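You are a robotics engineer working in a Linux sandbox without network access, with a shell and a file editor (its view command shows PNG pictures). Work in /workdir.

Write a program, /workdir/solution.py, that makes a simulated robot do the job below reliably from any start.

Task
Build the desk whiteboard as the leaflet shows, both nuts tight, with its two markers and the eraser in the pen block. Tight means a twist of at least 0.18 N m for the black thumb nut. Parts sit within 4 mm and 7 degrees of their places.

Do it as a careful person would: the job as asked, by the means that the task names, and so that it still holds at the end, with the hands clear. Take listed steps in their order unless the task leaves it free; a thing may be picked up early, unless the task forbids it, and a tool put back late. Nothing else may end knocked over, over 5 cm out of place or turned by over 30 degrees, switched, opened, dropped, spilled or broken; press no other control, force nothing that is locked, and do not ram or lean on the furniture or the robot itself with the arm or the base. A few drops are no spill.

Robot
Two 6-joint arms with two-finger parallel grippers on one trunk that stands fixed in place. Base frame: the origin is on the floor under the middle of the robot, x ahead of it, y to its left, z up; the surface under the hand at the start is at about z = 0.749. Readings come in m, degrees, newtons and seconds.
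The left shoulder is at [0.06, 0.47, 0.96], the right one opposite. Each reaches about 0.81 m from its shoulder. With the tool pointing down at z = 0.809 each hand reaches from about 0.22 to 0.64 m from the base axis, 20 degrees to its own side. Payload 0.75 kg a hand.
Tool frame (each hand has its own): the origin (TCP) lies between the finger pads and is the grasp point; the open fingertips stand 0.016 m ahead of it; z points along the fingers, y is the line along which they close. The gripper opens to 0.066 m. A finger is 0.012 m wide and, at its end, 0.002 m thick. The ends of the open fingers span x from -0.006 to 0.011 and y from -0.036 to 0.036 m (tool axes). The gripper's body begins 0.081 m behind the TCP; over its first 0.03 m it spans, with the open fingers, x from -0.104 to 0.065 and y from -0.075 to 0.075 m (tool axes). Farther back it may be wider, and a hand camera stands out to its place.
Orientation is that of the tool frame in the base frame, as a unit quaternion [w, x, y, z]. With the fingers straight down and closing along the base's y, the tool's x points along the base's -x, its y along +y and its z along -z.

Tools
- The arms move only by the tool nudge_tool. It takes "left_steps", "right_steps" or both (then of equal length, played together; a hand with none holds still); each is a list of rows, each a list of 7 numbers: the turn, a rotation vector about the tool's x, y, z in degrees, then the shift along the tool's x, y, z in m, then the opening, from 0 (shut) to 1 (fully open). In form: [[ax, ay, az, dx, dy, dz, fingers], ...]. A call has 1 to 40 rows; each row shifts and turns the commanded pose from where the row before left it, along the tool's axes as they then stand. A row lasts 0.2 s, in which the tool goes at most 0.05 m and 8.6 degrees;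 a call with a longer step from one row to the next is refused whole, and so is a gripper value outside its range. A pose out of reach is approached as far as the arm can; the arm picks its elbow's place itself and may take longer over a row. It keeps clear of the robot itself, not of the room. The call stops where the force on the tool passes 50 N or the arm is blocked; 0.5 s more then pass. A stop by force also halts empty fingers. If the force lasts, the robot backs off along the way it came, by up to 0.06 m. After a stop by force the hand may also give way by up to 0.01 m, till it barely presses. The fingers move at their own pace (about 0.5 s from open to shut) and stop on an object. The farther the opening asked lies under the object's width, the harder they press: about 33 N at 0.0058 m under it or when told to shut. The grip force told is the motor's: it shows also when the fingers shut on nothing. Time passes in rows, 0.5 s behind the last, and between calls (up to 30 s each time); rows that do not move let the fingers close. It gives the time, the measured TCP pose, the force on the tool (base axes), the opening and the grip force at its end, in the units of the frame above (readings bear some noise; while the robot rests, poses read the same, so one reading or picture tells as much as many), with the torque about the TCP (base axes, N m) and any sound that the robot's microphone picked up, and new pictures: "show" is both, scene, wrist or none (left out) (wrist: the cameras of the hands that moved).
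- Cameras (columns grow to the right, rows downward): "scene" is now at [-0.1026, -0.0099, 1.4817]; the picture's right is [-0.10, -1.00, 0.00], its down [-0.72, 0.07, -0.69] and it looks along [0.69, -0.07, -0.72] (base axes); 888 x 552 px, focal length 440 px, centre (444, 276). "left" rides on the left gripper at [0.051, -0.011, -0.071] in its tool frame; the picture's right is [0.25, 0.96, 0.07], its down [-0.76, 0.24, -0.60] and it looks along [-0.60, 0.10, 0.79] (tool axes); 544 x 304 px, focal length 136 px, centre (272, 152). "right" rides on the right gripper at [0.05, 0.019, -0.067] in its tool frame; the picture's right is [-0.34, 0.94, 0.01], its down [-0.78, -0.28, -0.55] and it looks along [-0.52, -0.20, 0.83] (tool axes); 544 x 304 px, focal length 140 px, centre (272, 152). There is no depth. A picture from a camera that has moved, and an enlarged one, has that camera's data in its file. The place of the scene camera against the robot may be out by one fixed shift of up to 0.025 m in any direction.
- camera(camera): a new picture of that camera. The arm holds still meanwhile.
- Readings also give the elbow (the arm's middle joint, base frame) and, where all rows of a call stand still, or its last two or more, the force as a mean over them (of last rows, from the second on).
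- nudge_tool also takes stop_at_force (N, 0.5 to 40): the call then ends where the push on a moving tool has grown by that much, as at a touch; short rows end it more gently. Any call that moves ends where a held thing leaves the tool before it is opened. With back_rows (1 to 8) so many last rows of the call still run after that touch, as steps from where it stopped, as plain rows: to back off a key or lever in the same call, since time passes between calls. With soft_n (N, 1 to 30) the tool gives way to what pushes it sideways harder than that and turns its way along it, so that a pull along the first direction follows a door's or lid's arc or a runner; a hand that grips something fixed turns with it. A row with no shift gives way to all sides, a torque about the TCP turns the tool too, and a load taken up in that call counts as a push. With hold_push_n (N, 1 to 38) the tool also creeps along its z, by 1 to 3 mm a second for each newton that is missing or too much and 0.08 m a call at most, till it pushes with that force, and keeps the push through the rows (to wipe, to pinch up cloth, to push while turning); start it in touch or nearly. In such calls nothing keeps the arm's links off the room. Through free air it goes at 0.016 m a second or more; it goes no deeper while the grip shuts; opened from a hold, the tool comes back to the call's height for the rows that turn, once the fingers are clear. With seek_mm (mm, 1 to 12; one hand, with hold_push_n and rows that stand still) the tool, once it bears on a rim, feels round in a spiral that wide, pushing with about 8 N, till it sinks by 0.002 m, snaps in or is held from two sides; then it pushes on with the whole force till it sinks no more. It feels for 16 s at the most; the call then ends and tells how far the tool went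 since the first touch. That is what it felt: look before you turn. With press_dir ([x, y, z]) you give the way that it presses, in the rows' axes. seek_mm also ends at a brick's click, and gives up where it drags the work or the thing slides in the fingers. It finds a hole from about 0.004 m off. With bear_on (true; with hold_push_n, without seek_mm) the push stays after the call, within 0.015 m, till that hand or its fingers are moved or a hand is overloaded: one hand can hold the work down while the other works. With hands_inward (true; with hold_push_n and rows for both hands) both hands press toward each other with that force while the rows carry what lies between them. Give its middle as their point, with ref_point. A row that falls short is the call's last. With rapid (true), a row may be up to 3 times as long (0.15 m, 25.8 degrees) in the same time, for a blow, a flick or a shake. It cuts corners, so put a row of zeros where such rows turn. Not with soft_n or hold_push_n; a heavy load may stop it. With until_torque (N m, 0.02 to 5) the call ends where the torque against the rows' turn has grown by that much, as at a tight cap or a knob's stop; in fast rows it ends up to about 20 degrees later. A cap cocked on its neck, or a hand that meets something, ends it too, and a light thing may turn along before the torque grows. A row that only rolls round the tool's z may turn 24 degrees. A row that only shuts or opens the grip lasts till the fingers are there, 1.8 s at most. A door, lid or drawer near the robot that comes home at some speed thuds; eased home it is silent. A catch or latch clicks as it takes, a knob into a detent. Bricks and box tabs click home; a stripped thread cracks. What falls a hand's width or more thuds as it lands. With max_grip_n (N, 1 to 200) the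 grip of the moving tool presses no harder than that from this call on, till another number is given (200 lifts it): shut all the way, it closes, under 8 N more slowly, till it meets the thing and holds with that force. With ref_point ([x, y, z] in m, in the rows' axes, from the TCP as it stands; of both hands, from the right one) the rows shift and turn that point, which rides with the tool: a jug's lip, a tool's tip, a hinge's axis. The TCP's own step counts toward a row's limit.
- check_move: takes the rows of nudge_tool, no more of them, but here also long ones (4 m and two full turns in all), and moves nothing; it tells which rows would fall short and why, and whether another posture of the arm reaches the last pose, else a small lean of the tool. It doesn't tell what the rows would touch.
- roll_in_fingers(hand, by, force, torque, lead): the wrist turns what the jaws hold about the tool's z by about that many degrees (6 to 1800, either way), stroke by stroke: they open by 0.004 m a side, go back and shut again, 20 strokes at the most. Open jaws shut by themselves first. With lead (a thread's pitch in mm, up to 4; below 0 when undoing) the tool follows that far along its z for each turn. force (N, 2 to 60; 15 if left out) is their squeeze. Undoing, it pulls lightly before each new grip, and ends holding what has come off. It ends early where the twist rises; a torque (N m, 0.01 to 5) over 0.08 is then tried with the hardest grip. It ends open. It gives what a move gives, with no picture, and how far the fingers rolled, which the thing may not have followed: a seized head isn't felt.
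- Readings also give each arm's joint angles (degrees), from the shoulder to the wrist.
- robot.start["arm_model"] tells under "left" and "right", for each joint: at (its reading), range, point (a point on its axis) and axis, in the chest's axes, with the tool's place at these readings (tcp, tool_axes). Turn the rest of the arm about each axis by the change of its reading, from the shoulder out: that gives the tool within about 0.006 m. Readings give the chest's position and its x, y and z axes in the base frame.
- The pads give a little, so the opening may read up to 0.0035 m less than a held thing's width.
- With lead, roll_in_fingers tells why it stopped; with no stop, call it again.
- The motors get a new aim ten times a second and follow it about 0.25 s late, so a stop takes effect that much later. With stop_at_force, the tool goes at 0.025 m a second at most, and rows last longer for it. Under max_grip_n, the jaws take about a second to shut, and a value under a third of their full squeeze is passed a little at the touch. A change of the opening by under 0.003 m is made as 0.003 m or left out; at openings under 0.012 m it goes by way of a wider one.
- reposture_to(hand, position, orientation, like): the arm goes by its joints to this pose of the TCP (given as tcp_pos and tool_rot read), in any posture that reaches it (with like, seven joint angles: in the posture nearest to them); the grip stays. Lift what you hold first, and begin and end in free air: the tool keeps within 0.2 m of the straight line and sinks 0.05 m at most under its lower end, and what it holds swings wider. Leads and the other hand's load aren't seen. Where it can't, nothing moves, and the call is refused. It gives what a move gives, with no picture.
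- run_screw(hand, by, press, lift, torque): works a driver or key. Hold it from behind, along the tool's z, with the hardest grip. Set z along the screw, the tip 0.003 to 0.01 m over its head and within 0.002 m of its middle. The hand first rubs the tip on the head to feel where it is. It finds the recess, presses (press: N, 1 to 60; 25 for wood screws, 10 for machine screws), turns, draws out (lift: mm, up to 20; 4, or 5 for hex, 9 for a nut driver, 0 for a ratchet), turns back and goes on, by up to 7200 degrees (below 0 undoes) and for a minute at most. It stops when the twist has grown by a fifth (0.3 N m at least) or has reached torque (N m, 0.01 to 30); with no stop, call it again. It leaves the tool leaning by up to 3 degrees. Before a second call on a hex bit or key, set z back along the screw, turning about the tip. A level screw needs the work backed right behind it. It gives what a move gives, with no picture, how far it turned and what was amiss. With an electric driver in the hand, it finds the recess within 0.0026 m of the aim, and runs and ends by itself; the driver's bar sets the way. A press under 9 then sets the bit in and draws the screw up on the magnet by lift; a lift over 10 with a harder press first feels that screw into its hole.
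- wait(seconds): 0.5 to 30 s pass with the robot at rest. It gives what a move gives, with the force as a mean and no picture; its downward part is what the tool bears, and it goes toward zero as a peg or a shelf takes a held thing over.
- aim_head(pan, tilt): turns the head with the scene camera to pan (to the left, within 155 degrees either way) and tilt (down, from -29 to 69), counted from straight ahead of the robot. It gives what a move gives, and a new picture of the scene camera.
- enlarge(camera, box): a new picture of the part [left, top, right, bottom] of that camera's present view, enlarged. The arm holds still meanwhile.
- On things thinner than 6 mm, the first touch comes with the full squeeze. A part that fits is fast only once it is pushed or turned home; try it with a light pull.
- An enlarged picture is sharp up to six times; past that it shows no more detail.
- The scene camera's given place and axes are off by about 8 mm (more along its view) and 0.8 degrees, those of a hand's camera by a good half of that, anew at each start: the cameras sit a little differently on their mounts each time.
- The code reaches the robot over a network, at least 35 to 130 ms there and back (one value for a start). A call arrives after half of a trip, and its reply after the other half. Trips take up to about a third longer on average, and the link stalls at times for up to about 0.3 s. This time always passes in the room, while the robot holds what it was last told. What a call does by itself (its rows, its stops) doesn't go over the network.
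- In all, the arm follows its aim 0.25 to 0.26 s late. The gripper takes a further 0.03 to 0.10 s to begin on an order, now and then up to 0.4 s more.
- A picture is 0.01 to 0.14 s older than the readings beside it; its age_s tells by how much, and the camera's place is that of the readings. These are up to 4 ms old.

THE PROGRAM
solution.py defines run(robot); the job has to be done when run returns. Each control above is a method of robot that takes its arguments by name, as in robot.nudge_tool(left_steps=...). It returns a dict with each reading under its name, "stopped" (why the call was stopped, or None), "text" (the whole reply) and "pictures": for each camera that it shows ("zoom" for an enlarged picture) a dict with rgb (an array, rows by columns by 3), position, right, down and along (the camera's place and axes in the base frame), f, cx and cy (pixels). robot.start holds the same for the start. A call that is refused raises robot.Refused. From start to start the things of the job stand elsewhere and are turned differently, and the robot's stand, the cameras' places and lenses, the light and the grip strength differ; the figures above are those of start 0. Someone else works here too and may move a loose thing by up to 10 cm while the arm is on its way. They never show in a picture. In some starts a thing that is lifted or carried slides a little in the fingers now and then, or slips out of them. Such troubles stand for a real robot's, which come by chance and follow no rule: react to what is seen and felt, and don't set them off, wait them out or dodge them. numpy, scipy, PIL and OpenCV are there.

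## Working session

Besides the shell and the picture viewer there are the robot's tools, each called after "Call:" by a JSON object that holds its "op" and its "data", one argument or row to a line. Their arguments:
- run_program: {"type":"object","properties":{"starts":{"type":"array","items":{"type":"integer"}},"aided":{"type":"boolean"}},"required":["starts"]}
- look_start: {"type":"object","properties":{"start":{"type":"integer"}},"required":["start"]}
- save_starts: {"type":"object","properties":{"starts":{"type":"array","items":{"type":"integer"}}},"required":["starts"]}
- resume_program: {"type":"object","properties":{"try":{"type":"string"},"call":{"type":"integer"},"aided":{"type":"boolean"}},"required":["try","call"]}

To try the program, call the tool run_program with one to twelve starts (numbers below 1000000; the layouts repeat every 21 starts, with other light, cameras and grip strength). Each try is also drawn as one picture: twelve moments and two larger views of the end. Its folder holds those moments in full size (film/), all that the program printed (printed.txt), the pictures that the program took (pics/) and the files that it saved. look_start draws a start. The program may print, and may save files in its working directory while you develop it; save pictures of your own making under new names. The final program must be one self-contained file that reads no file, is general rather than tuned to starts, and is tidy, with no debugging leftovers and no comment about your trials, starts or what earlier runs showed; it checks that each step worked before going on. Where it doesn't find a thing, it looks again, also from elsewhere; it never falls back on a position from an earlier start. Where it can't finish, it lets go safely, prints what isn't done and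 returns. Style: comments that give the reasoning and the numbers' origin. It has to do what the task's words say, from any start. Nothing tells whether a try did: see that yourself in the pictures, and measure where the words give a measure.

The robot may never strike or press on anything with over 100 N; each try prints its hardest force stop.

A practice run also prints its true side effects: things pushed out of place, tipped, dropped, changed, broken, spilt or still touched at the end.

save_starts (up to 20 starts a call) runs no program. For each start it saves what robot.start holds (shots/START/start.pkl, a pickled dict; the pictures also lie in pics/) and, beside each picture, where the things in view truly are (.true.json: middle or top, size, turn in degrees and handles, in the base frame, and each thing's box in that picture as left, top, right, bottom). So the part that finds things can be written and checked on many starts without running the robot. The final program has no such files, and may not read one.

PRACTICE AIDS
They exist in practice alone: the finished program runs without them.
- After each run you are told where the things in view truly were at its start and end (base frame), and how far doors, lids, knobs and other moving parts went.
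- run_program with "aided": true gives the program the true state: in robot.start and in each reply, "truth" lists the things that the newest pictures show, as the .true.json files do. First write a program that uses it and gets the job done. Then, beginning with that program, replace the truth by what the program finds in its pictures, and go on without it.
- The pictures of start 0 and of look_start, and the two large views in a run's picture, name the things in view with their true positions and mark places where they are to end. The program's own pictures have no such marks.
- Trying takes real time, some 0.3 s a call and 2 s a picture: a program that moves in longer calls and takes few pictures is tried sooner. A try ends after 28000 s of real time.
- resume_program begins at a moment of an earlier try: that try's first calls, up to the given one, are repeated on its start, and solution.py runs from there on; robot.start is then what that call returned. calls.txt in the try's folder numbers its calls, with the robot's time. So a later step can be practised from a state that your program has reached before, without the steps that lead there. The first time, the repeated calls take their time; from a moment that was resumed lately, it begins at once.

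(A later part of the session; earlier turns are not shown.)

```bash
cd /workdir && cat src/j_work.py src/k_run.py
```

```text
# ----------------------------------------------------------------------------
# The handwork.
# ----------------------------------------------------------------------------
PITCH = 1.0         # of the studs' thread; a nut is down after some six turns
EMPTY = 2.0         # fingers shut closer than this hold nothing: the thinnest parts read 5 mm
# How a part may be set down: where (x0, x1, y0, y1, z), the attitude that it is let go in, the one that it comes to
# rest in, and the cost. From the foot's plate or the sign's holder a nut can be taken with a flatter hand than from
# the board. And it rights itself from a tilt, which spares the hand a lean that it has no room for.
ON_BOARD, ON_PLATE, ON_HOLDER = (-200, 60, -300, 300, 0), (-50, -35, -135, 135, PLATE), (-188, -188, -178, -162, 14)
SETTINGS = [(ON_BOARD, R, R, 10 * (R is not STANDING)) for R in (STANDING, LYING, LYING.T, UPSIDE_DOWN)]
NUT_SETTINGS = ([(area, STANDING, STANDING, 0) for area in (ON_BOARD, ON_PLATE, ON_HOLDER)]
                + [(ON_BOARD, ry(30 * DEG), STANDING, 3), (ON_BOARD, LYING, LYING, 25), (ON_BOARD, UPSIDE_DOWN, UPSIDE_DOWN, 25)])
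TIGHT = 0.21        # N m: the 0.18 that the task asks for, and the reading's usual error on top
FIRM = 0.3          # what the nuts are given where the pads grip well enough


def grip_doubt(arm, mm, degrees, tilt=1.4):
    """Between the fingertips a part can slide and swing, but hardly shift across them or tilt."""
    tilt = min(tilt, 0.5 * degrees)
    return doubt_about(arm.load, arm.hand.T @ pose(PAD), spread([mm, 0.6, mm], [tilt, degrees, 0.7 * tilt]))


class Builder:
    def __init__(self, cell):
        self.cell, self.done, self.job = cell, {}, None

    def log(self, arm, tag, job=None):  #DEV
        self.cell.robot.say("   ", tag, "err", tw(forward(arm.root, arm.planned), arm.hand.T), "F", np.round(arm.force), "M", arm.torque, "gap %.1f" % arm.gap, *(("h %.1f" % job.height(), "keys", ((job.keys(job.part.T) - job.keys(job.seat(job.height()))) @ self.cell.foot.T[:3, :3]).ravel()) if job else ()))  #DEV

    def holder(self, part):
        return next((arm for arm in self.cell.arms if arm.load is part), None)

    def close_on(self, arm, T, width, span):
        """Bring the open fingers from their stand-off round a part, and shut them."""
        def good():
            miss = twist_between(T, arm.hand.T)
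            return norm(miss[:3] @ T[:3, :3] / (2.2, 1.5, 2.2)) < 1 and norm(miss[3:]) < 1.2 * DEG

        arm.follow(arm.line(back(T, 20)), 0.4)
        self.log(arm, "near")  #DEV
        arm.follow(arm.line(T, 6), 0.35)
        self.log(arm, "at")  #DEV
        if not good():
            arm.arrive(T, 6 * T[:3, 2], good, 3)
        globals().get("WIDTH", {})[arm.name] = width  #DEV
        arm.grip(0)
        self.log(arm, "shut on %.1f" % width)  #DEV
        if not max(width - 3.5, EMPTY) < arm.gap < span + 2.5:
            raise Setback(f"the {arm.name} fingers shut to {arm.gap:.1f} mm on a part of {width:.1f} mm")

    def take(self, plan):
        cell, part = self.cell, plan.part
        _, taking = plan.first_grip()
        if not taking:
            raise Setback(f"no grip on the {part.name} leads to its place")
        _, arm, q, grip, square, width, span, opening, _ = taking
        cell.park(cell.other(arm))
        arm.opening = opening
        globals().get("WIDTH", {})[arm.name] = 0  #DEV
        part.bad_grips.append(part.T @ grip)      # till it has proved good
        cell.go(arm, q)
        self.log(arm, "pre")  #DEV
        cell.robot.tag = "take"  #DEV
        before = part.T
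        fit = cell.survey({part: lying_doubt(part, 1.2)},
                          [(arm.camera, None), (arm.camera, corners(part), 3), (cell.eye, corners(part), 5)])
        cell.robot.say("    moved", tw(before, part.T), "least %.2f" % fit.least_support(part))  #DEV
        if fit.least_support(part) < 0.38:
            part.T = before
            raise Setback(f"the {part.name} is no longer where it was")
        T = part.T @ grip
        self.close_on(arm, T, width, span)
        part.attach(arm.hand)
        arm.load, arm.way_out = part, up(T, plan.job.lift)
        arm.follow(arm.line(arm.way_out, 6), 0.5)
        self.log(arm, "lifted")  #DEV
        if span > width + 1:
            # The gap tells how far the part has turned square to the fingers; the pads give by about 1 mm.
            turn = twist_between(part.local, inverse(square) @ grip @ part.local)
            part.local = twisted(part.local, np.clip((span - 1 - arm.gap) / (span - width), 0, 0.8) * turn)
            self.check_grip(arm, (3, 20, 10))
        self.check_grip(arm)
        part.bad_grips, part.mirages = [], []

    def measure_load(self, arm, doubt, views, mates=()):
        """See how a part sits in the fingers; it may have slid."""
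        part = arm.load
        before = part.local  #DEV
        for mm, degrees in ((5, 7), (14, 12)):
            fit = self.cell.survey({part: grip_doubt(arm, *doubt), **dict(mates)}, views, {part: grip_doubt(arm, mm, degrees)})
            self.cell.robot.say("    slid", tw(pose(PAD), part.local @ inverse(before) @ pose(PAD)), "least %.2f" % fit.least_support(part))  #DEV
            if arm.gap < EMPTY:
                raise Setback(f"the {part.name} has slipped out of the fingers")
            if any(fit.least_support(mate) < 0.27 for mate in mates):
                raise Setback(f"what takes the {part.name} has moved")
            if fit.least_support(part) > 0.38:
                return
        raise Setback(f"the {part.name} is not to be made out in the fingers")

    def check_grip(self, arm, doubt=(0.6, 3)):
        self.cell.robot.tag = "held"  #DEV
        self.measure_load(arm, doubt, [(arm.camera, corners(arm.load), 3), (self.cell.eye, corners(arm.load), 5)])

    def hand_over(self, plan, giver, grip, width, postures):
        cell, part, taker = self.cell, giver.load, self.cell.other(giver)
        cell.robot.say("  hand over", grip[:3, 3], "z", grip[:3, 2], "y", grip[:3, 1], np.rint(np.array(postures) / DEG).tolist())  #DEV
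        cell.go(giver, postures[0])
        taker.opening = min(width + ROOMY, OPEN)
        globals().get("WIDTH", {})[taker.name] = 0  #DEV
        self.check_grip(giver)
        cell.go(taker, backward(taker.base, part.T @ plan.stand_off(grip, width), np.sign(postures[1][4])))
        self.log(taker, "pre")  #DEV
        cell.robot.tag = "over"  #DEV
        self.measure_load(giver, (1, 1), [(camera, corners(part), 4) for camera in (taker.camera, giver.camera, cell.eye)])
        self.close_on(taker, part.T @ grip, width, width)
        giver.note(cell.robot.wait(seconds=0.5))
        taker.load = part
        self.let_go(plan, giver, taker.hand, ROOMY)
        cell.park(giver)
        self.check_grip(taker)

    def aim_at_seat(self, job, arm, mm, degrees):
        cell, part = self.cell, job.part
        spots = np.stack([job.keys(part.T), job.keys(job.seat(job.depth))], 1)
        spots = [spots] if np.ptp(spots, axis=0).max() < 100 else spots
        views = [(arm.camera, None)] + [(camera, around(s, 22), 6) for s in spots for camera in (arm.camera, cell.eye)
                                        if camera.lens.shows(s).any()]
        mates = [m.T for m in job.mates]  #DEV
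        self.measure_load(arm, (mm, degrees), views, job.loose_mates())
        self.follow_posts()
        cell.robot.say("    mates", *[tw(T, m.T) for T, m in zip(mates, job.mates) if m in cell.parts])  #DEV

    def follow_posts(self):
        for job in self.done.values():
            if isinstance(job, SlatJob):
                job.part.T = job.seat(0)
            elif isinstance(job, PostJob):
                job.part.T = pose(job.seat(0)[:3, 3], job.part.T[:3, :3])

    def enter(self, job, arm, tool, height, side):
        """Bring the part from over its place into its mates, down to that height; tells whether it went in."""
        way = job.entry(height, side)
        over = tool(way[0][0] + 7, way[0][1])
        arm.follow(arm.line(up(over, 8)) + arm.line(over, 5, up(over, 8)), 0.4)
        self.log(arm, "near", job)  #DEV
        self.cell.robot.tag = "near"  #DEV
        self.aim_at_seat(job, arm, 0.6, 0.6)
        arm.arrive(tool(*way[0]), -7 * EZ, lambda: job.sideways(way[0][1]) < 1)
        self.log(arm, "entry", job)  #DEV
        arm.follow([arm.posture(tool(*row)) for row in way[1:]])
        self.log(arm, "to %.0f" % height, job)  #DEV
        for radius in (0, 2, 3, 4.5):
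            if radius:
                # Pressed hard on an edge it would not slide, so the push is eased meanwhile.
                self.wiggle(job, arm, tool(max(height, job.height() - 4)), radius)
                arm.follow(arm.line(tool(height), 4))
            # That the hand has come down proves nothing yet: the part may have given way in the fingers.
            if job.height() < height + 4.5:
                self.cell.robot.tag = "inside"  #DEV
                self.aim_at_seat(job, arm, 1.0, 1.5)
                self.log(arm, "inside?", job)  #DEV
                if job.height() < height + 3.5:
                    return job.sideways() < 4
        return False

    def slide(self, job, arm, tool, height, low, pitch):
        """Go on down from that height to low; tells whether the part got there."""
        def behind():
            return arm.hand.T[2, 3] - forward(arm.root, arm.planned)[2, 3]

        while height > low:
            heights = np.linspace(height, max(low, height - 20), 6)
            height = heights[-1]
            arm.squeeze = WEAK if pitch and height < low + 60 else FULL
            arm.follow([arm.posture(tool(h)) for h in heights[1:]])
            self.log(arm, "to %.0f" % height, job)  #DEV
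            for radius in (2, 3, 4):
                if behind() > 3.5:
                    self.wiggle(job, arm, tool(height + max(0, behind() - 6)), radius)
                    arm.follow(arm.line(tool(height), 4))
            if behind() > 5 and height > low + 12:
                return False
        return not self.wedged(job)

    def wedged(self, job):
        """Whether a slat's end has run down beside its groove. That prises the posts' tops over 10 mm apart."""
        if type(job) not in (SlatJob, PanelJob):
            return False
        self.cell.robot.tag = "splay"  #DEV
        self.cell.survey(job.loose_mates(), [(self.cell.eye, around(np.vstack([corners(post) for post in job.mates]), 15))],
                         {post: spread(0.3, [2.5, 0.8, 1]) for post in job.mates})
        self.cell.robot.say("    splay %.1f" % job.splay())  #DEV
        return job.splay() > 8.5

    def lower(self, job, arm, low, pitch):
        """Bring the part from over its place down to low over its seat."""
        def tool(height, step=np.eye(4)):
            return job.guide(height, low, pitch) @ step @ inverse(job.part.local)

        height = max(low, job.depth - 10)
        for side in (1, -1, 1):
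            try:
                if self.enter(job, arm, tool, height, side) and self.slide(job, arm, tool, height, low, pitch):
                    break
            except Stopped:
                if arm.gap < EMPTY:
                    raise
                arm.relax()
            arm.follow([arm.posture(tool(h)) for h in np.arange(min(job.height(), job.depth), job.depth + 16, 5)])
            arm.grip(0)
            follow_foot(self.cell)
            self.aim_at_seat(job, arm, 1.5, 2.5)
        else:
            raise Setback(f"the {job.part.name} does not go in")
        if low == 0 and not pitch:
            # Pressing from a leaning hand also pushes the foot along, so it is done only as far as needed.
            arm.follow(arm.line(tool(-2.5), 4))
            if job.height() > 1.3:
                arm.follow(arm.line(tool(-job.PRESS), 4))
            self.log(arm, "pressed", job)  #DEV

    def wiggle(self, job, arm, T, radius):
        """Circle about a pose. A part that hangs on an edge of its lead-in then passes over its hole."""
        swell = np.minimum(1, 3 * np.sin(np.linspace(0, math.pi, 18)[1:]))
        axes = radius * self.cell.foot.T[:3, :3] * job.WIGGLE
        arm.follow([arm.posture(shifted(T, s * axes @ rz(0.8 * k) @ EX)) for k, s in enumerate(swell)])
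        self.log(arm, "wiggle", job)  #DEV

    def insert(self, plan, arm, end):
        self.lower(plan.job, arm, *end)
        self.let_go(plan, arm, plan.job.bearer(), SNUG)
        self.cell.park(arm)

    def sits(self, job, height=0.0):
        """Whether the scene camera shows the part down to that height. If not, it hangs higher or is lost."""
        def down():
            return -job.THREAD - 3.5 < job.height() < height + 3.5      # the task allows 4 mm

        cell, part, mates = self.cell, job.part, job.loose_mates()
        follow_foot(cell)
        cell.robot.tag = "seated"  #DEV
        part.T = job.seat(height)
        views = [(cell.eye, around(corners(part), 30))] + [(cell.eye, corners(mate)) for mate in mates]
        shows = evident(cell, part, cell.survey({part: spread([0.7, 0.7, 2], [0.7, 0.7, 0.4]), **mates}, views))
        cell.robot.say("  seated", tw(job.seat(height), part.T), "h %.1f" % job.height(), "sup 0 least %.2f" % shows)  #DEV
        if not (shows and down()):
            way = [job.seat(h) for h in np.arange(-job.THREAD, job.depth + 8, 4)]
            picture = cell.snap(cell.eye, around(np.vstack([apply(T, part.shape.corners) for T in way]), 20))
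            shares = [colour_share(cell, part, T, picture) for T in way]
            way = [T for T, share in zip(way, shares) if share >= 0.8 * max(shares)]
            _, fit = best_pose(part, way, [picture], cell.occluders(), lambda _: spread([0.7, 0.7, 1.5], [2, 0.7, 0.4]))
            shows = evident(cell, part, fit)
            cell.robot.fitlog("hanging", fit, [picture]); cell.robot.say("  seated", tw(job.seat(height), part.T), "h %.1f" % job.height(), "sup 0 least %.2f" % shows)  #DEV
        self.follow_posts()
        if not shows:
            part.lose()
        return shows and down() and not self.wedged(job)

    def let_go(self, plan, arm, bearer, wider):
        part, grip = arm.load, inverse(arm.load.local)
        away = inverse(grip) @ plan.stand_off(grip, arm.gap)
        part.attach(bearer)
        arm.load = None
        # Ease off first, or the hand would spring on as the fingers open.
        if arm.lag() > 3:
            arm.follow(arm.line(arm.hand.T))
        arm.way_out = forward(arm.root, arm.planned) @ away
        arm.grip(arm.gap + wider)
        self.log(arm, "open")  #DEV
        arm.follow(arm.line(arm.way_out, 10))

    def tighten(self, job):
        """Turn a nut down, stroke by stroke.

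        The grip is a slip clutch, good for 0.01 to 0.02 N m per newton; it is raised till the twist is enough."""
        def stroke(steps, opening):
            way = job.seat(height) @ swing[:steps + 1]
            arm.squeeze, arm.way_out = squeeze, None
            arm.follow(gently(arm.posture(way)), opening=opening)
< truncated lines 282-300 >
...[(camera, around(nut.middle, 35)) for camera in (arm.camera, cell.eye)]
                if cell.survey({nut: spread([0.3, 0.3, 2], 0.5), **job.loose_mates()}, views).support(nut)[0] < 0.38:
                    raise Setback("the nut is not where it was")
                height = job.height()
                arm.follow(arm.line(job.seat(height) @ swing[0]), 0.4)
            # Slipping fingers work the nut out sideways, so once it is down the strokes are short.
            down = twists[-1] > 0.1 or turns > job.THREAD / PITCH + 3
            steps = min(4, len(swing) - 1) if down else len(swing) - 1
            if steps not in idle:
                idle[steps] = stroke(steps, wide)       # open fingers show how much of the torque is the joints' friction
            if down and twists[-1] < FIRM:
                squeeze *= 1.25
            twists.append(stroke(steps, 0.0) - idle[steps])
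            turn = steps * SWING_STEP / 360
            turns, height = turns + turn, max(height - PITCH * turn, -job.THREAD)
            nut.T = job.seat(height)
            # The gripper gives out at about 33 N, so past 60 there have been three strokes with all its force.
            if min(twists[-2:]) > FIRM or squeeze > 60:
                break
        arm.follow(arm.line(arm.way_out))
        cell.park(arm)
        if sorted(twists[-4:])[-2] < TIGHT or not self.sits(job, -job.THREAD):
            raise Setback("the nut does not come tight")

    def bring(self, plan):
        cell, part = self.cell, plan.part
        if not self.holder(part):
            self.take(plan)
        for _ in range(7):
            arm = self.holder(part)
            cost, q, end = plan.rate_building(arm, plan.grips.turns @ inverse(part.local), arm.gap)
            k = np.argmin(cost + 0.3 * np.abs(q - arm.planned).max(1))
            cell.robot.say("  build", arm.name, "%.1f" % cost[k], "end", end[k], np.rint(q[k] / DEG))  #DEV
            if not cost[k] < plan.building[cell.other(arm)].min() + 9:
                onward = plan.onward(arm, inverse(part.local), arm.gap, True)
                if onward[0] < cost[k] + 3:
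                    self.hand_over(plan, arm, *onward[1:])
                    continue
                if cost[k] == np.inf:
                    break
            part.local = part.local @ inverse(plan.grips.turns[k])
            cell.park(cell.other(arm))
            cell.go(arm, q[k])
            cell.robot.tag = "hover"  #DEV
            before = corners(part) - arm.hand.T[:3, 3]
            self.aim_at_seat(plan.job, arm, 1.5, 2.5)
            # If it has slid on the way, the hand may no longer have room to put it in.
            slid = np.abs(corners(part) - arm.hand.T[:3, 3] - before).max() > 4
            cost, _, ends = plan.rate_building(arm, inverse(part.local)[None], arm.gap)
            if not slid or cost[0] < np.inf:
                return self.insert(plan, arm, ends[0] if slid else end[k])
        raise Setback(f"the {part.name} can't be put in as it is held")

    def free_spots(self, part, area, R):
        """A few poses (board's frame, nominal sizes) at which the part rests in that area with room about it."""
        cell, (x0, x1, y0, y1, z) = self.cell, area
        xyz = RANDOM.uniform((x0, y0, z), (x1, y1, z), (1500, 3)) - EZ * (part.shape.corners @ R[2]).min() / cell.scale
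        places = poses(xyz, about(2, RANDOM.uniform(-math.pi, math.pi, len(xyz))) @ R)
        T = cell.board.T @ poses(cell.scale * xyz, places[:, :3, :3])
        middles, axes, halves = cell.obstacles(without=[part])
        higher = middles[:, 2] + (np.abs(axes[:, 2]) * halves).sum(1) > cell.spot(0, 0, z + 1)[2]
        room = clearance(placed(T, part.shape.hulls), (middles[higher], axes[higher], halves[higher]), 40)
        # Both arms reach best straight ahead of the robot, at about 0.4 m.
        dislike = np.where(room > 8, 4000 / np.maximum(room, 1) + np.linalg.norm(T[:, :2, 3] - (400, 0), axis=1), np.inf)
        for _ in range(6):
            k = np.argmin(dislike)
            if dislike[k] < np.inf:
                yield places[k]
            dislike += 100 * (np.linalg.norm(xyz - xyz[k], axis=1) < 50)

    def set_aside(self, part, later=None):
        """Set a part down on a free spot, if possible one from which the plan later is easy."""
        cell, arm, before = self.cell, self.holder(part), part.local
        best = np.inf, None, None
        for area, R, rest, dislike in NUT_SETTINGS if part.recipe is nut_shape else SETTINGS:
            for place in self.free_spots(part, area, R):
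                if best[0] < 16:
                    break
                plan = Plan(cell, RestJob(cell, part, [cell.board], place))
                cost = plan.outlook(arm)
                cell.robot.say("    spot", place[:3, 3], "%.1f" % cost)  #DEV
                T = up(plan.job.seat(0) @ pose(R=R.T @ rest), (part.shape.corners @ R[2]).min() - (part.shape.corners @ rest[2]).min())
                if later and cost < np.inf:
                    part.T = T
                    cost, part.local = cost + min(later.outlook(), 50), before
                best = min(best, (cost + dislike, plan, T), key=lambda option: option[0])
        cost, plan, T = best
        cell.robot.say("  aside", part.name, "%.1f" % cost, plan and plan.job.place[:3, 2:].T.ravel())  #DEV
        if plan:
            self.bring(plan)
            part.T, part.sways = T, True
        return bool(plan)

    def shove(self, plan):
        """Push one end of a lying part round with the shut fingertips, if that promises a better grip on it."""
        cell, part, before, options = self.cell, plan.part, plan.part.T, []
        hull, R = core(part), leaning_down(60, 1500)[:, None]
        middle, half = apply(before, hull[:3]), before[:3, hull[3:].argmax()] * hull[3:].max()
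        for end, side in itertools.product(SIDES, SIDES):
            push = side * unit(np.cross(EZ, end * half))
            touch = middle + 0.8 * end * half - push * (np.abs(push @ before[:3, :3]) @ hull[3:])
            way = poses(touch + np.outer((-20, -30, 20, 10), push) + np.outer((45, 4, 4, 45), EZ) - R @ PAD, R.repeat(4, 1))
            clear = clearance(hand_boxes(way[:, 1], 0), boxes_of([part])) > 3
            # A rod that is pushed near one end turns about a point a little past its middle.
            part.T = after = turned_about(np.eye(4), middle - 0.4 * end * half, rz(side * 28 / (1.2 * norm(half)))) @ before
            later = min(plan.outlook(), 50) + 30 * (clearance(placed(up(after, 2), part.shape.hulls), plan.fixed)[0] < -1)
            # Of two ways, the one towards the board's middle is the safer.
            later, part.T = later + 3 * push @ unit(middle - cell.board.middle), before
            for arm in cell.arms:
                cost, q = rate(arm, way, 0, plan.fixed)
                cost = np.where(clear, 0.3 * cost + later, np.inf)
                options.append((cost.min(), arm, q[cost.argmin()], way[cost.argmin()], after))
        cost, arm, q, way, after = min(options, key=lambda option: option[0])
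        if not cost < plan.outlook():
            return False
        cell.robot.say("  shove", [round(o[0], 1) for o in options], way[2, :3, 3] - way[1, :3, 3], way[0, :3, 2])  #DEV
        cell.park(cell.other(arm))
        cell.go(arm, q)
        cell.survey({}, [(arm.camera, None)])
        globals().get("WIDTH", {})[arm.name] = 0  #DEV
        arm.grip(3)
        for T in way[1:]:
            arm.follow(arm.line(T, 5))
            self.log(arm, "shoving")  #DEV
        part.T, part.sways = after, True
        cell.park(arm)
        return True

    def fetch(self, name):
        """The plan for a step, with the loose part that is the easiest to have for it."""
        cell = self.cell
        kind, Kind, mates, place = STEPS[name]
        mates = [self.done[mate].part for mate in mates] or [cell.foot]
        parts = [p for p in cell.parts if p.name == kind and p.parent is cell.board]
        if self.job:
            parts = [self.job.part]
        if not any(p.found for p in parts):
            seek(cell, parts[0], 10)
        plans = [Plan(cell, Kind(cell, p, mates, place)) for p in parts if p.found]
        if not plans:
            raise Setback(f"the {kind} is not to be found")
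        plan = min(plans, key=Plan.outlook) if len(plans) > 1 else plans[0]
        inspect(cell, plan.part)
        return plan

    def build_in(self, plan):
        self.job, job, part = plan.job, plan.job, plan.part
        if job.sideways() < 4:
            # An earlier try has left it on its way in, or in its place after all.
            if job.height() < 3:
                return part.attach(job.bearer())
            job.lift += max(job.depth - job.height(), 0)
        # A nut is too small for two hands at once: it changes hands by way of the board. Other parts do so in need.
        most = 14 if part.recipe is nut_shape else 40
        for _ in range(3):
            extent = np.ptp(corners(part), axis=0)
            awkward = extent[2] < extent.max() / 2 and all(taking.cost > 11 for taking in plan.takings())
            if not (awkward and self.shove(plan) or plan.first_grip()[0] > most and self.set_aside(part, plan)):
                break
            inspect(self.cell, part)
            most += 8
        return self.bring(plan)

    def settled(self, job):
        """Whether the part is in its place. If it isn't, it counts among the loose ones again."""
        job.part.found = job.part.sways = True
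        job.part.attach(job.bearer())
        if not self.sits(job):
            job.part.attach(self.cell.board)
        return job.part.parent is not self.cell.board

    def step(self, name):
        """One try at a step of the leaflet, from where the last try has left it."""
        cell, job = self.cell, self.job
        for arm in cell.arms:
            cell.park(arm)
        if job and not job.part.found and job.sideways() < 6:
            self.settled(job)       # lost on its way in, it may have fallen into its place
        look_again(cell)
        if job is None or job.part.parent is cell.board:
            self.build_in(self.fetch(name))
        elif self.holder(job.part):
            self.bring(Plan(cell, job))
        job = self.job
        if not self.settled(job):
            raise Setback(f"the {job.part.name} is not in its place")
        if isinstance(job, NutJob):
            self.tighten(job)
        job.part.sways = not isinstance(job, BlockJob)
        self.done[name], self.job = job, None

    def clear_the_back(self):
        """Fetch what lies behind the foot, where the frame will bar the way to it."""
        cell = self.cell
        for part in cell.parts:
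            x, y, _ = apply(inverse(cell.foot.T), part.middle)
            if self.holder(part):
                self.set_aside(part)
            elif part.found and x > FRAME_X and abs(y) < 175:
                inspect(cell, part)
                self.set_aside(part)

    def lose_load(self, arm):
        if arm.load.parent is arm.hand:
            arm.load.attach(self.cell.board)
            arm.load.found = False
        arm.load = None

    def withdraw(self, arm):
        """Take the hand along its way out, if it has one; tells whether it came free."""
        way_out, arm.way_out = arm.way_out, None
        try:
            if way_out is not None:
                arm.follow(arm.line(way_out))
            if arm.lag() < 10:
                return True
        except Stopped:
            pass
        arm.relax()
        return False

    def recover(self):
        """After a setback: get the hands into free air. A hand keeps its part, unless that is stuck fast."""
        cell = self.cell
        cell.read_arms()
        for arm in cell.arms:
            if arm.load and (arm.gap < EMPTY or arm.load.parent is not arm.hand):
                self.lose_load(arm)
        for arm in sorted(cell.arms, key=lambda arm: bool(arm.load)):
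            if arm.lost_track or arm.lag() > 10:
                arm.relax()
            if arm.load and (self.withdraw(arm) or clearance(boxes_of([arm.load]), boxes_of(cell.resting()))[0] > 0):
                arm.grip(0)
                continue
            if arm.load:
                self.lose_load(arm)
                arm.way_out = back(arm.hand.T)
            if arm.gap > arm.opening + 0.5:
                arm.grip(arm.gap + SNUG)
            self.withdraw(arm)
            cell.park(arm)

    def persist(self, action, tries=7):
        troubles = (Setback, self.cell.robot.Refused)
        for n in range(tries):
            try:
                if n:
                    self.recover()
                # What has failed twice in the same grip is set down and taken anew.
                for arm in self.cell.arms:
                    if n in (2, 4) and arm.load:
                        self.set_aside(arm.load)
                return action()
            except troubles as trouble:
                print("Setback:", trouble)
                self.cell.robot.say("SETBACK", trouble, " < ".join("%s:%d" % (f.name, f.lineno) for f in traceback.extract_tb(trouble.__traceback__)[::-1]))  #DEV
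                if n == tries - 1:
                    raise


def get_bearings(cell):
    """Clear the view, find the board and the parts, and learn how the arms' readings are off."""
    if not cell.board.found:
        for arm in cell.arms:
            arm.relax()
            arm.follow(arm.line(up(arm.hand.T, max(1080 - arm.hand.T[2, 3], 0)), 25))
        for arm in cell.arms:
            cell.park(arm)
        # Straight ahead the whole desk is in view; a second try looks from a little aside.
        reply = cell.robot.aim_head(pan=RANDOM.uniform(-4, 4), tilt=45)
        cell.eye.T = told = camera_pose(reply["pictures"]["scene"])
        first_look(cell)
        cell.calibration = Calibration(cell, told)
    for arm in cell.arms:
        cell.tour(arm)
    for part in cell.parts:
        if not part.found:
            seek(cell, part, 4)


def run(robot):
    cell = Cell(robot)
    builder = Builder(cell)
    try:
        builder.persist(lambda: get_bearings(cell), 3)
        robot.checkpoint(builder, "cal")  #DEV
        builder.persist(builder.clear_the_back)
        for name in STEPS:
            robot.say("=====", name)  #DEV
            builder.persist(lambda: builder.step(name))
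            robot.checkpoint(builder, name)  #DEV
        print("The whiteboard is built.")
    except (Setback, robot.Refused) as trouble:
        print(f"Giving up, as {trouble}. Not done:", ", ".join(name for name in STEPS if name not in builder.done))
        try:
            builder.recover()
            for arm in cell.arms:
                if arm.load and not builder.set_aside(arm.load):
                    print(f"There is no safe place to let go of the {arm.load.name}.")
        except (Setback, robot.Refused) as trouble:
            print("The hands could not be cleared, as", trouble)
```

Call:
{"op": "run_program", "data": {
  "starts": [102,97]
}}

```text
start 102: the program ran to its end; ended at 2714 s after 1661 calls; force stops 0; side effects: none; picture: runs/034_start102/film.png
truly, at the start (base frame, m): grooved post middle [0.486, 0.329, 0.857], turned 98.0 degrees; grooved post middle [0.383, 0.316, 0.857], turned -178.0 degrees; cross rail middle [0.391, 0.264, 0.767], turned -168.0 degrees; cork strip middle [0.456, -0.28, 0.768], turned -174.0 degrees; cross rail middle [0.395, 0.225, 0.767], turned -166.0 degrees; white panel middle [0.462, -0.343, 0.802], turned -174.0 degrees; top bar middle [0.413, 0.153, 0.766], turned -172.0 degrees; yellow sign middle [0.271, -0.036, 0.757], turned -106.0 degrees; pen block middle [0.367, 0.023, 0.764], turned -86.0 degrees; slim blue marker middle [0.332, 0.312, 0.809], turned -124.0 degrees; slim red marker middle [0.269, 0.305, 0.809], turned 23.0 degrees; green eraser middle [0.308, -0.34, 0.766], turned -166.0 degrees; black thumb nut middle [0.608, -0.155, 0.751], turned -10.0 degrees; framing board middle [0.427, -0.019, 0.76], turned -84.0 degrees; memo board foot middle [0.485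, -0.013, 0.771], turned -84.0 degrees
truly, at the end (base frame, m): grooved post middle [0.529, 0.107, 0.872], turned 90.0 degrees; grooved post middle [0.536, -0.127, 0.872], turned -90.0 degrees; cross rail middle [0.532, -0.01, 0.846], turned -88.0 degrees; cork strip middle [0.532, -0.01, 0.822], turned 92.0 degrees; cross rail middle [0.532, -0.01, 0.798], turned 92.0 degrees; white panel middle [0.532, -0.011, 0.904], turned -88.0 degrees; top bar middle [0.533, -0.01, 0.961], turned 92.0 degrees; yellow sign middle [0.533, -0.01, 0.975], turned -88.0 degrees; pen block middle [0.42, 0.016, 0.768], turned -88.0 degrees; slim blue marker middle [0.332, 0.312, 0.809], turned -124.0 degrees; slim red marker middle [0.269, 0.305, 0.809], turned 23.0 degrees; green eraser middle [0.308, -0.34, 0.766], turned -166.0 degrees; black thumb nut middle [0.529, 0.109, 0.974], turned -47.0 degrees; black thumb nut middle [0.536, -0.13, 0.974], turned -127.0 degrees; small whiteboard middle [0.524, 0.546, 0.746], turned -77.0 degrees; plus key middle [0.431, 0.749, 0.758], slid to -0.0 (shut 0.0, open 0.002)
truly, parts that move: plus key slides from 0 (shut) to 2 (open) mm: -0 at the start, -0 to -0 on the way, -0 at the end; minus key slides from 0 (shut) to 2 (open) mm: -0 at the start, -0 to -0 on the way, -0 at the end; equals key slides from 0 (shut) to 2 (open) mm: -0 at the start, -0 to -0 on the way, -0 at the end; top desk drawer slides from 0 (shut) to 340 (open) mm: 44.2 at the start, 44.2 to 44.2 on the way, 44.2 at the end

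start 97: the simulator could not run this start; take another
```

```bash
cd /workdir && grep -n 'SETBACK\|=====' runs/034_start102/out.txt | cut -c1-260; cat runs/034_start102/printed.txt | tail -12
```

```text
87:[157 t236 w282 c35] ===== left post
133:[215 t297 w385 c42] ===== right post
198:[302 t405 w551 c52] ===== lower rail
275:[407 t556 w844 c73] ===== cork
346:[497 t675 w1049 c86] ===== upper rail
417:[596 t804 w1270 c105] ===== panel
489:[690 t911 w1453 c115] ===== bar
553:[787 t1008 w1607 c125] ===== sign
618:[867 t1096 w1751 c134] ===== left nut
705:[1028 t1433 w2454 c143] ===== right nut
752:[1040 t1442 w2505 c182] SETBACK no grip on the nut leads to its place take:2367 < bring:2637 < build_in:2771 < step:2790 < <lambda>:2899 < persist:2862
800:[1058 t1486 w2580 c221] SETBACK no grip on the nut leads to its place take:2367 < bring:2637 < build_in:2771 < step:2790 < <lambda>:2899 < persist:2862
808:[1073 t1528 w2620 c223] SETBACK the nut is not where it was seen inspect:1880 < fetch:2752 < step:2790 < <lambda>:2899 < persist:2862
905:[1265 t1886 w3250 c234] ===== block
927:[1293 t1916 w3286 c237] SETBACK the left arm was stopped: stopped in row 7 (left hand): the held thing left the tool; the commanded pose is now the measured one heed:1037 < send:1008 < follow:1057 < travel:1105 < go:1414 < hand_over:2419 < bring:2646 < bui
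968:[1361 t2049 w3436 c276] SETBACK no grip on the block leads to its place take:2367 < bring:2637 < build_in:2771 < step:2790 < <lambda>:2899 < persist:2862
1008:[1428 t2197 w3589 c309] SETBACK no grip on the block leads to its place take:2367 < bring:2637 < build_in:2771 < step:2790 < <lambda>:2899 < persist:2862
1047:[1494 t2342 w3737 c344] SETBACK no grip on the block leads to its place take:2367 < bring:2637 < build_in:2771 < step:2790 < <lambda>:2899 < persist:2862
1084:[1555 t2480 w3876 c379] SETBACK no grip on the block leads to its place take:2367 < bring:2637 < build_in:2771 < step:2790 < <lambda>:2899 < persist:2862
1124:[1622 t2619 w4015 c410] SETBACK no grip on the block leads to its place take:2367 < bring:2637 < build_in:2771 < step:2790 < <lambda>:2899 < persist:2862
1168:[1657 t2681 w4097 c439] SETBACK no grip on the block leads to its place take:2367 < bring:2637 < build_in:2771 < step:2790 < <lambda>:2899 < persist:2862
```

View /workdir/runs/034_start102/film.png

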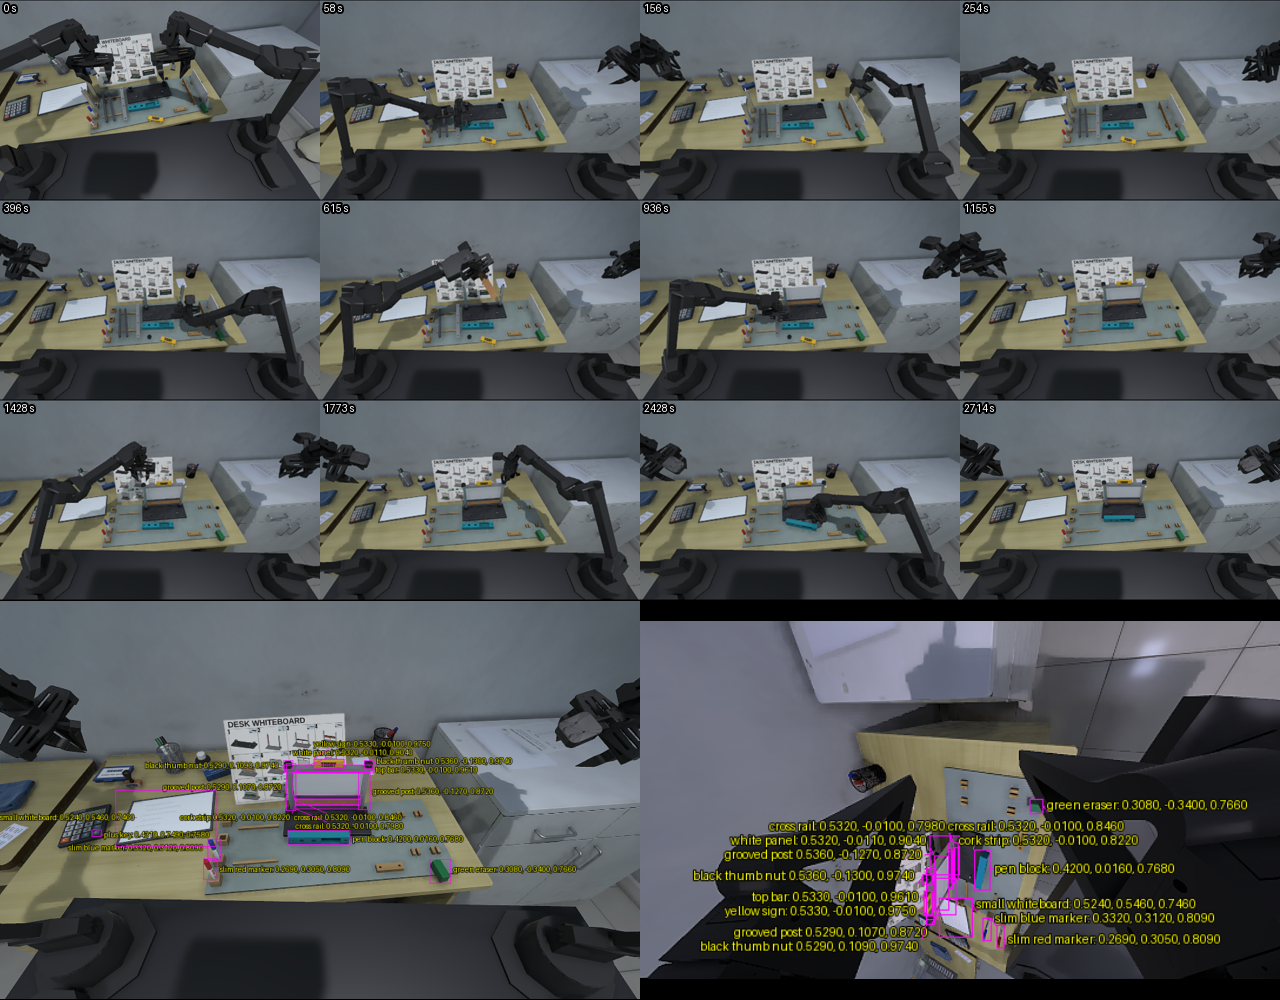

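```bash
cd /workdir && sed -n '905,1010p' runs/034_start102/out.txt | cut -c1-210 | grep -v ' spot '; for d in runs/023_*; do stat -c '%w %y' $d/out.txt 2>/dev/null | cut -c12-19,48-55; tail -1 $d/out.txt | cut -c1-30; done | paste - - | head -12
```

```text
[1265 t1886 w3250 c234] ===== block
[1271 t1886 w3255 c235]     foot [ 0.3  -0.09  0.01] [1.66 0.23 0.38] 0.76
[1274 t1894 w3260 c235]     crept
[1276 t1895 w3261 c235]   fit survey look sup 0.86 144  trim[ 0.59 -0.22  0.31  0.04 -0.01  0.08]
[1279 t1897 w3263 c236]   fit inspect block sup 0.91 613 [193, 85, 131, 132] least 0.855 hand 0.868 [ 0.01  0.09  0.04  0.02  0.13 -0.02]
[1279 t1897 w3263 c236]   plan block direct 12.8 take 0.9 build [4.77 4.65] best 11.4 left [ 0.   -0.   17.49] z [-0.   -0.26 -0.97] y [ 1.  0. -0.] span 35
[1279 t1897 w3264 c236]   plan block direct 12.8 take 0.9 build [4.77 4.65] best 11.4 left [ 0.   -0.   17.49] z [-0.   -0.26 -0.97] y [ 1.  0. -0.] span 35
[1280 t1901 w3266 c236]     pre err [ 0.23 -2.92 -2.9  -0.31 -0.46  0.03] F [ 11. -13.  -5.] M [ 0.25  0.07 -0.11] gap 49.7
[1284 t1903 w3269 c237]   fit survey take sup 0.79 791 block 0.80 362 trim[ 0.12 -0.27  0.05  0.01 -0.04  0.05]
[1284 t1903 w3269 c237]     moved [ 0.09  0.04 -0.1   0.21 -0.07  0.1 ] least 0.78
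[1285 t1905 w3270 c237]     near err [ 0.42 -2.62 -1.76 -0.33 -0.13  0.1 ] F [-7. 10.  4.] M [ 0.22  0.09 -0.09] gap 49.7
[1286 t1906 w3272 c237]     at err [ 0.01 -1.93 -1.53 -0.35 -0.07 -0.  ] F [-8.  9.  4.] M [ 0.23  0.14 -0.08] gap 49.7
[1287 t1908 w3273 c237]     arrive [ 0.17 -1.63  0.19 -0.17 -0.1   0.14] bias [-0.25  0.41 -0.19 -0.12 -0.86 -0.17]
[1288 t1909 w3276 c237]     shut on 35.0 err [-0.3  -1.78 -0.71 -0.08 -0.17  0.1 ] F [-4.  5.  5.] M [ 0.24  0.35 -0.05] gap 34.6
[1289 t1911 w3279 c237]     lifted err [-1.35 -0.22 -1.83  0.27 -0.01  0.15] F [ 2. -2. -8.] M [-0.1   0.03  0.02] gap 34.6
[1292 t1913 w3282 c237]     usual 0.85 283 rare 0.85 283 merit 130.6 130.5 [ 0.01  0.    0.01 -0.    0.01 -0.  ]
[1292 t1913 w3282 c237]   fit survey held sup 0.80 617 block 0.85 283 trim[ 0.18 -0.33  0.13  0.03 -0.03 -0.01]
[1292 t1913 w3282 c237]     slid [ 0.17 -0.26  0.05 -0.09  0.07 -0.07] least 0.77
[1292 t1913 w3282 c237]   build left inf end [0. 0.] [0. 0. 0. 0. 0. 0.]
[1292 t1913 w3282 c237]   hand over [ -0.   -96.58  25.65] z [ 0.    0.87 -0.5 ] y [-1.  0.  0.] [[-52.0, 24.0, 58.0, 6.0, 56.0, 39.0], [33.0, 3.0, 82.0, 33.0, 55.0, -85.0]]
[1293 t1916 w3286 c237]   !! nudge_tool ['stopped in row 7 (left hand): the held thing left the tool; the commanded pose is now the measured one']
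Setback: the left arm was stopped: stopped in row 7 (left hand): the held thing left the tool; the commanded pose is now the measured one
[1293 t1916 w3286 c237] SETBACK the left arm was stopped: stopped in row 7 (left hand): the held thing left the tool; the commanded pose is now the measured one heed:1037 < send:1008 < follow:1057 < travel:1105
[1304 t1925 w3297 c238]     foot [0.01 0.09 0.01] [1.67 0.31 0.39] 0.74
[1304 t1925 w3300 c241]   search block m 51.7 s 0.80 True  [-143.   27.   18.] up [-0.95 -0.32 -0.  ]
[1307 t1937 w3307 c241]     crept
[1309 t1938 w3309 c241]   fit survey look sup 0.90 120  trim[ 0.21  0.    0.37  0.05 -0.08  0.08]
[1312 t1940 w3311 c242]   fit inspect block sup 0.92 528 [156, 111, 120, 119] least 0.812 hand 0.957 [ 0.05  0.   -0.01 -0.03  0.11  0.01]
[1312 t1940 w3314 c245]   shove [np.float64(52.8), np.float64(52.9), np.float64(47.7), np.float64(47.8), np.float64(47.8), np.float64(47.7), np.float64(52.9), np.float64(52.9)] [47.32 16.16  0.  ] [-0.08 -0.2  
[1315 t1947 w3319 c245]   fit survey look sup 0.82 103  trim[ 0.08 -0.15 -0.05  0.09  0.05 -0.05]
[1317 t1951 w3322 c245]     shoving err [-0.22  0.06  0.1  -0.21  0.26 -0.28] F [ 2. -3.  5.] M [ 0.23  0.11 -0.09] gap 3.6
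[1318 t1954 w3328 c245]     shoving err [-1.36  0.7  -0.44  0.13  0.2  -0.1 ] F [-8.  8.  2.] M [-0.11 -0.26  0.03] gap 3.6
[1319 t1956 w3330 c245]     shoving err [-0.91 -0.25 -0.21 -0.21 -0.03 -0.  ] F [ 2. -2. -7.] M [-0.24 -0.11  0.06] gap 3.6
[1323 t1967 w3339 c245]     crept
[1325 t1968 w3340 c245]   fit survey look sup 0.65 123  trim[ 0.36 -0.31  0.05  0.05  0.01  0.12]
[1328 t1970 w3342 c246]   fit inspect block sup 0.94 516 [159, 0, 115, 6] least 0.880 hand 0.944 [-0.9  -2.56 -0.17  0.01 -0.04 -5.48]
[1328 t1970 w3346 c249]   search block m 113.0 s 0.88 True  [-134.   27.   18.] up [-1.    0.01 -0.  ]
[1328 t1970 w3348 c252]   search block m 45.2 s 0.88 True  [-134.   27.   18.] up [-1.    0.01  0.  ]
[1328 t1970 w3350 c253]   fit inspect block sup 0.94 516 [159, 159, 100, 114, 110, 159, 100, 114, 110] least 0.881 hand 0.944 [-0.91 -2.56 -0.17  0.01 -0.04 -5.48]
[1328 t1970 w3353 c256]   shove [np.float64(53.2), np.float64(53.3), np.float64(47.4), np.float64(47.4), np.float64(47.4), np.float64(47.4), np.float64(53.3), np.float64(53.2)] [50.   -0.34  0.  ] [ 0.29 -0.   
[1332 t1991 w3366 c256]   fit survey look sup 0.72 162  trim[0.07 0.02 0.33 0.05 0.12 0.06]
[1334 t1995 w3368 c256]     shoving err [-0.93  3.09  3.91  0.09  0.19  0.07] F [2. 3. 4.] M [-0.24  0.12 -0.14] gap 2.2
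[1335 t1998 w3374 c256]     shoving err [-3.02  1.38  2.88  0.13  0.5   0.27] F [ -7. -10.   3.] M [ 0.16 -0.17  0.13] gap 2.2
[1336 t2000 w3377 c256]     shoving err [-1.7   1.72  0.4   0.04 -0.01  0.08] F [ 6.  8. -6.] M [ 0.23 -0.17  0.11] gap 2.2
[1340 t2010 w3384 c256]     crept
[1342 t2012 w3386 c256]   fit survey look sup 0.66 141  trim[ 0.62 -0.19  0.18  0.08  0.11 -0.  ]
[1345 t2013 w3388 c257]   fit inspect block sup 0.87 555 [143, 99, 105, 105] least 0.752 hand 0.806 [-2.36 -0.12  0.01 -0.04  0.12  0.55]
[1345 t2013 w3392 c261]   search block m 111.5 s 0.73 True  [-127.   27.   18.] up [-0.97 -0.24  0.  ]
[1345 t2013 w3394 c263]   search block m 29.5 s 0.76 True  [-127.   27.   18.] up [-0.97 -0.24  0.  ]
[1345 t2013 w3395 c264]   fit inspect block sup 0.87 555 [143, 143, 99, 105, 105, 143, 99, 105, 105] least 0.752 hand 0.806 [-2.36 -0.12  0.01 -0.04  0.12  0.55]
[1345 t2013 w3398 c267]   shove [np.float64(52.8), np.float64(53.0), np.float64(47.7), np.float64(47.8), np.float64(47.8), np.float64(47.7), np.float64(53.3), np.float64(53.2)] [48.53 12.03  0.  ] [-0.01 -0.16 
[1348 t2026 w3406 c267]   fit survey look sup 0.88 111  trim[ 0.04 -0.12  0.08  0.01  0.04  0.  ]
[1350 t2030 w3409 c267]     shoving err [-1.5   1.73 -0.59  0.26  0.07  0.2 ] F [-1.  3.  4.] M [0.13 0.18 0.  ] gap 3.6
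[1351 t2034 w3414 c267]     shoving err [-0.98  1.16 -0.32 -0.09  0.04 -0.15] F [-8.  9.  3.] M [-0.13 -0.24  0.  ] gap 3.6
[1352 t2036 w3417 c267]     shoving err [-2.58  2.53 -2.9   0.57  0.32  0.22] F [-0.  0. -7.] M [-0.24 -0.15  0.06] gap 3.6
[1356 t2047 w3425 c267]     crept
[1358 t2048 w3426 c267]   fit survey look sup 0.68 144  trim[ 0.38 -0.3   0.37  0.07  0.08  0.01]
[1361 t2049 w3428 c268]   fit inspect block sup 0.94 530 [163, 107, 116, 118] least 0.882 hand 0.925 [-1.31 -1.84 -0.04 -0.04 -0.08 -3.5 ]
[1361 t2049 w3432 c272]   search block m 119.8 s 0.88 True  [-119.   26.   18.] up [-1.    0.06 -0.  ]
[1361 t2049 w3435 c274]   search block m 43.1 s 0.87 True  [-119.   26.   18.] up [-1.    0.06  0.  ]
[1361 t2049 w3436 c275]   fit inspect block sup 0.94 530 [163, 163, 107, 116, 118, 107, 163, 118, 116] least 0.882 hand 0.925 [-1.31 -1.84 -0.03 -0.05 -0.08 -3.51]
[1361 t2049 w3436 c276]   plan block direct inf take inf build [4.77 4.65] best inf
Setback: no grip on the block leads to its place
[1361 t2049 w3436 c276] SETBACK no grip on the block leads to its place take:2367 < bring:2637 < build_in:2771 < step:2790 < <lambda>:2899 < persist:2862
[1371 t2066 w3451 c276]     foot [ 0.01 -0.03  0.01] [1.67 0.28 0.4 ] 0.75
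[1374 t2073 w3456 c277]   fit survey look sup 0.86 148  trim[ 0.77 -0.25  0.08  0.07  0.07  0.05]
[1377 t2075 w3459 c277]   fit inspect block sup 0.93 525 [160, 107, 121, 119] least 0.874 hand 0.945 [-0.01  0.09  0.03  0.02 -0.03  0.02]
[1377 t2075 w3461 c280]   shove [np.float64(54.3), np.float64(inf), np.float64(77.4), np.float64(77.5), np.float64(47.5), np.float64(47.4), np.float64(53.3), np.float64(53.1)] [49.92 -2.9   0.  ] [ 0.19  0.05 -
[1381 t2092 w3473 c280]     crept
[1383 t2094 w3474 c280]   fit survey look sup 0.76 139  trim[-0.04  0.01  0.09  0.19  0.12  0.11]
[1385 t2097 w3477 c280]     shoving err [-1.33  1.94  3.26  0.05  0.25  0.15] F [3. 3. 4.] M [-0.22  0.18 -0.09] gap 2.2
[1386 t2100 w3482 c280]     shoving err [-2.82  2.35  1.99 -0.25  0.5   0.28] F [ -8. -11.   2.] M [ 0.22 -0.22  0.07] gap 2.2
[1387 t2103 w3485 c280]     shoving err [-2.26  2.16  1.8  -0.33  0.45  0.33] F [ 7.  8. -6.] M [ 0.18 -0.19  0.15] gap 2.2
[1391 t2115 w3493 c281]   fit survey look sup 0.70 136  trim[ 0.59 -0.07  0.4  -0.03 -0.06  0.07]
[1394 t2116 w3496 c281]   fit inspect block sup 0.91 531 [147, 102, 117, 115] least 0.794 hand 0.916 [-2.18  0.42  0.03 -0.11 -0.03  1.26]
[1394 t2116 w3499 c285]   search block m 110.6 s 0.77 True  [-111.   26.   18.] up [-0.98 -0.2  -0.  ]
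[1394 t2116 w3501 c287]   search block m 37.5 s 0.88 True  [-111.   26.   18.] up [-0.98 -0.2   0.  ]
[1394 t2116 w3503 c288]   fit inspect block sup 0.91 531 [147, 147, 102, 117, 115, 102, 147, 115, 117] least 0.794 hand 0.916 [-2.18  0.42  0.04 -0.11 -0.03  1.27]
[1394 t2116 w3505 c291]   shove [np.float64(52.9), np.float64(53.2), np.float64(47.8), np.float64(47.9), np.float64(77.9), np.float64(77.8), np.float64(inf), np.float64(53.8)] [48.96 10.14  0.  ] [ 0.01 -0.18 -
[1397 t2131 w3514 c291]     crept
[1399 t2132 w3516 c291]   fit survey look sup 0.82 121  trim[ 0.09 -0.13 -0.28 -0.07  0.1   0.06]
[1401 t2136 w3518 c291]     shoving err [ 1.12 -0.5  -0.34 -0.2   0.24  0.22] F [ 1. -2.  4.] M [ 0.24  0.1  -0.1 ] gap 2.9
[1402 t2139 w3524 c291]     shoving err [-1.43  0.93 -0.92  0.06  0.07  0.07] F [-9.  8.  3.] M [-0.06 -0.21  0.02] gap 2.9
[1403 t2142 w3527 c291]     shoving err [-0.77  0.29 -1.69  0.23  0.06  0.31] F [ 8. -8. -7.] M [-0.24 -0.11  0.04] gap 2.9
[1407 t2153 w3535 c291]     crept
[1409 t2154 w3536 c291]   fit survey look sup 0.70 139  trim[-0.5   0.05  0.03  0.21 -0.02 -0.05]
[1412 t2155 w3538 c292]   fit inspect block sup 0.93 459 [137, 80, 105, 102] least 0.836 hand 0.894 [-1.2  -1.12  0.34  0.08 -0.1  -2.9 ]
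[1412 t2155 w3542 c296]   search block m 113.3 s 0.83 True  [-103.   26.   18.] up [-1.    0.09 -0.  ]
[1412 t2155 w3544 c297]   search block m 20.8 s 0.70 True  [-103.   26.   18.] up [-1.    0.08  0.  ]
[1412 t2155 w3545 c298]   fit inspect block sup 0.93 459 [137, 137, 80, 105, 102, 137, 80, 105, 102] least 0.837 hand 0.906 [-1.2  -1.13  0.33  0.06 -0.1  -2.91]
[1412 t2155 w3547 c301]   shove [np.float64(inf), np.float64(inf), np.float64(77.5), np.float64(77.6), np.float64(47.6), np.float64(47.5), np.float64(83.4), np.float64(83.2)] [49.81 -4.34  0.  ] [ 0.25  0.03 -0
[1415 t2173 w3559 c301]   fit survey look sup 0.76 167  trim[ 0.19  0.03  0.12 -0.    0.15  0.06]
[1417 t2177 w3562 c301]     shoving err [-0.24  2.19  2.89 -0.01  0.05  0.06] F [1. 3. 4.] M [-0.25  0.14 -0.16] gap 2.5
[1418 t2180 w3567 c301]     shoving err [-2.26  2.47  1.26 -0.23  0.41  0.19] F [ -8. -11.   3.] M [ 0.23 -0.17  0.13] gap 2.5
[1419 t2183 w3570 c301]     shoving err [-1.2   2.05  0.03 -0.22  0.04  0.37] F [ 6. 10. -5.] M [ 0.19 -0.17  0.1 ] gap 2.5
[1423 t2194 w3578 c301]     crept
[1425 t2195 w3579 c302]   fit survey look sup 0.64 141  trim[ 0.55 -0.3   0.14  0.07  0.04  0.03]
[1428 t2197 w3581 c302]   fit inspect block sup 0.92 506 [148, 99, 106, 104] least 0.853 hand 0.943 [-2.66  0.56 -0.37  0.02  0.1   0.38]
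[1428 t2197 w3585 c306]   search block m 104.5 s 0.84 True  [-96.  26.  18.] up [-0.99 -0.16 -0.  ]
[1428 t2197 w3587 c308]   search block m 42.9 s 0.88 True  [-96.  26.  18.] up [-0.99 -0.16  0.  ]
[1428 t2197 w3588 c309]   fit inspect block sup 0.92 506 [148, 148, 98, 106, 104, 98, 148, 104, 106] least 0.853 hand 0.943 [-2.66  0.56 -0.37  0.02  0.11  0.38]
[1428 t2197 w3589 c309]   plan block direct inf take inf build [4.77 4.65] best inf
Setback: no grip on the block leads to its place
[1428 t2197 w3589 c309] SETBACK no grip on the block leads to its place take:2367 < bring:2637 < build_in:2771 < step:2790 < <lambda>:2899 < persist:2862
[1438 t2213 w3603 c310]     foot [-0.22 -0.01  0.02] [1.46 0.27 0.42] 0.76
[1441 t2221 w3609 c311]   fit survey look sup 0.86 162  trim[ 0.47 -0.07  0.31  0.05 -0.04  0.07]
08:59:3309:02:02	[76 t108 w150 c17] foot vs tru
09:00:2309:02:32	[76 t102 w129 c17] foot vs tru
08:58:3009:00:54	[76 t112 w144 c17] foot vs tru
08:58:2209:00:35	[76 t104 w133 c16] foot vs tru
08:59:2409:01:54	[72 t115 w151 c17] foot vs tru
08:59:2909:01:50	[74 t104 w142 c18] foot vs tru
08:59:1909:01:43	[78 t112 w144 c17] foot vs tru
09:00:3909:02:58	[75 t122 w139 c17] foot vs tru
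08:58:1609:00:44	[75 t120 w148 c18] foot vs tru
08:58:2009:00:26	[74 t94 w126 c16] foot vs trut
```

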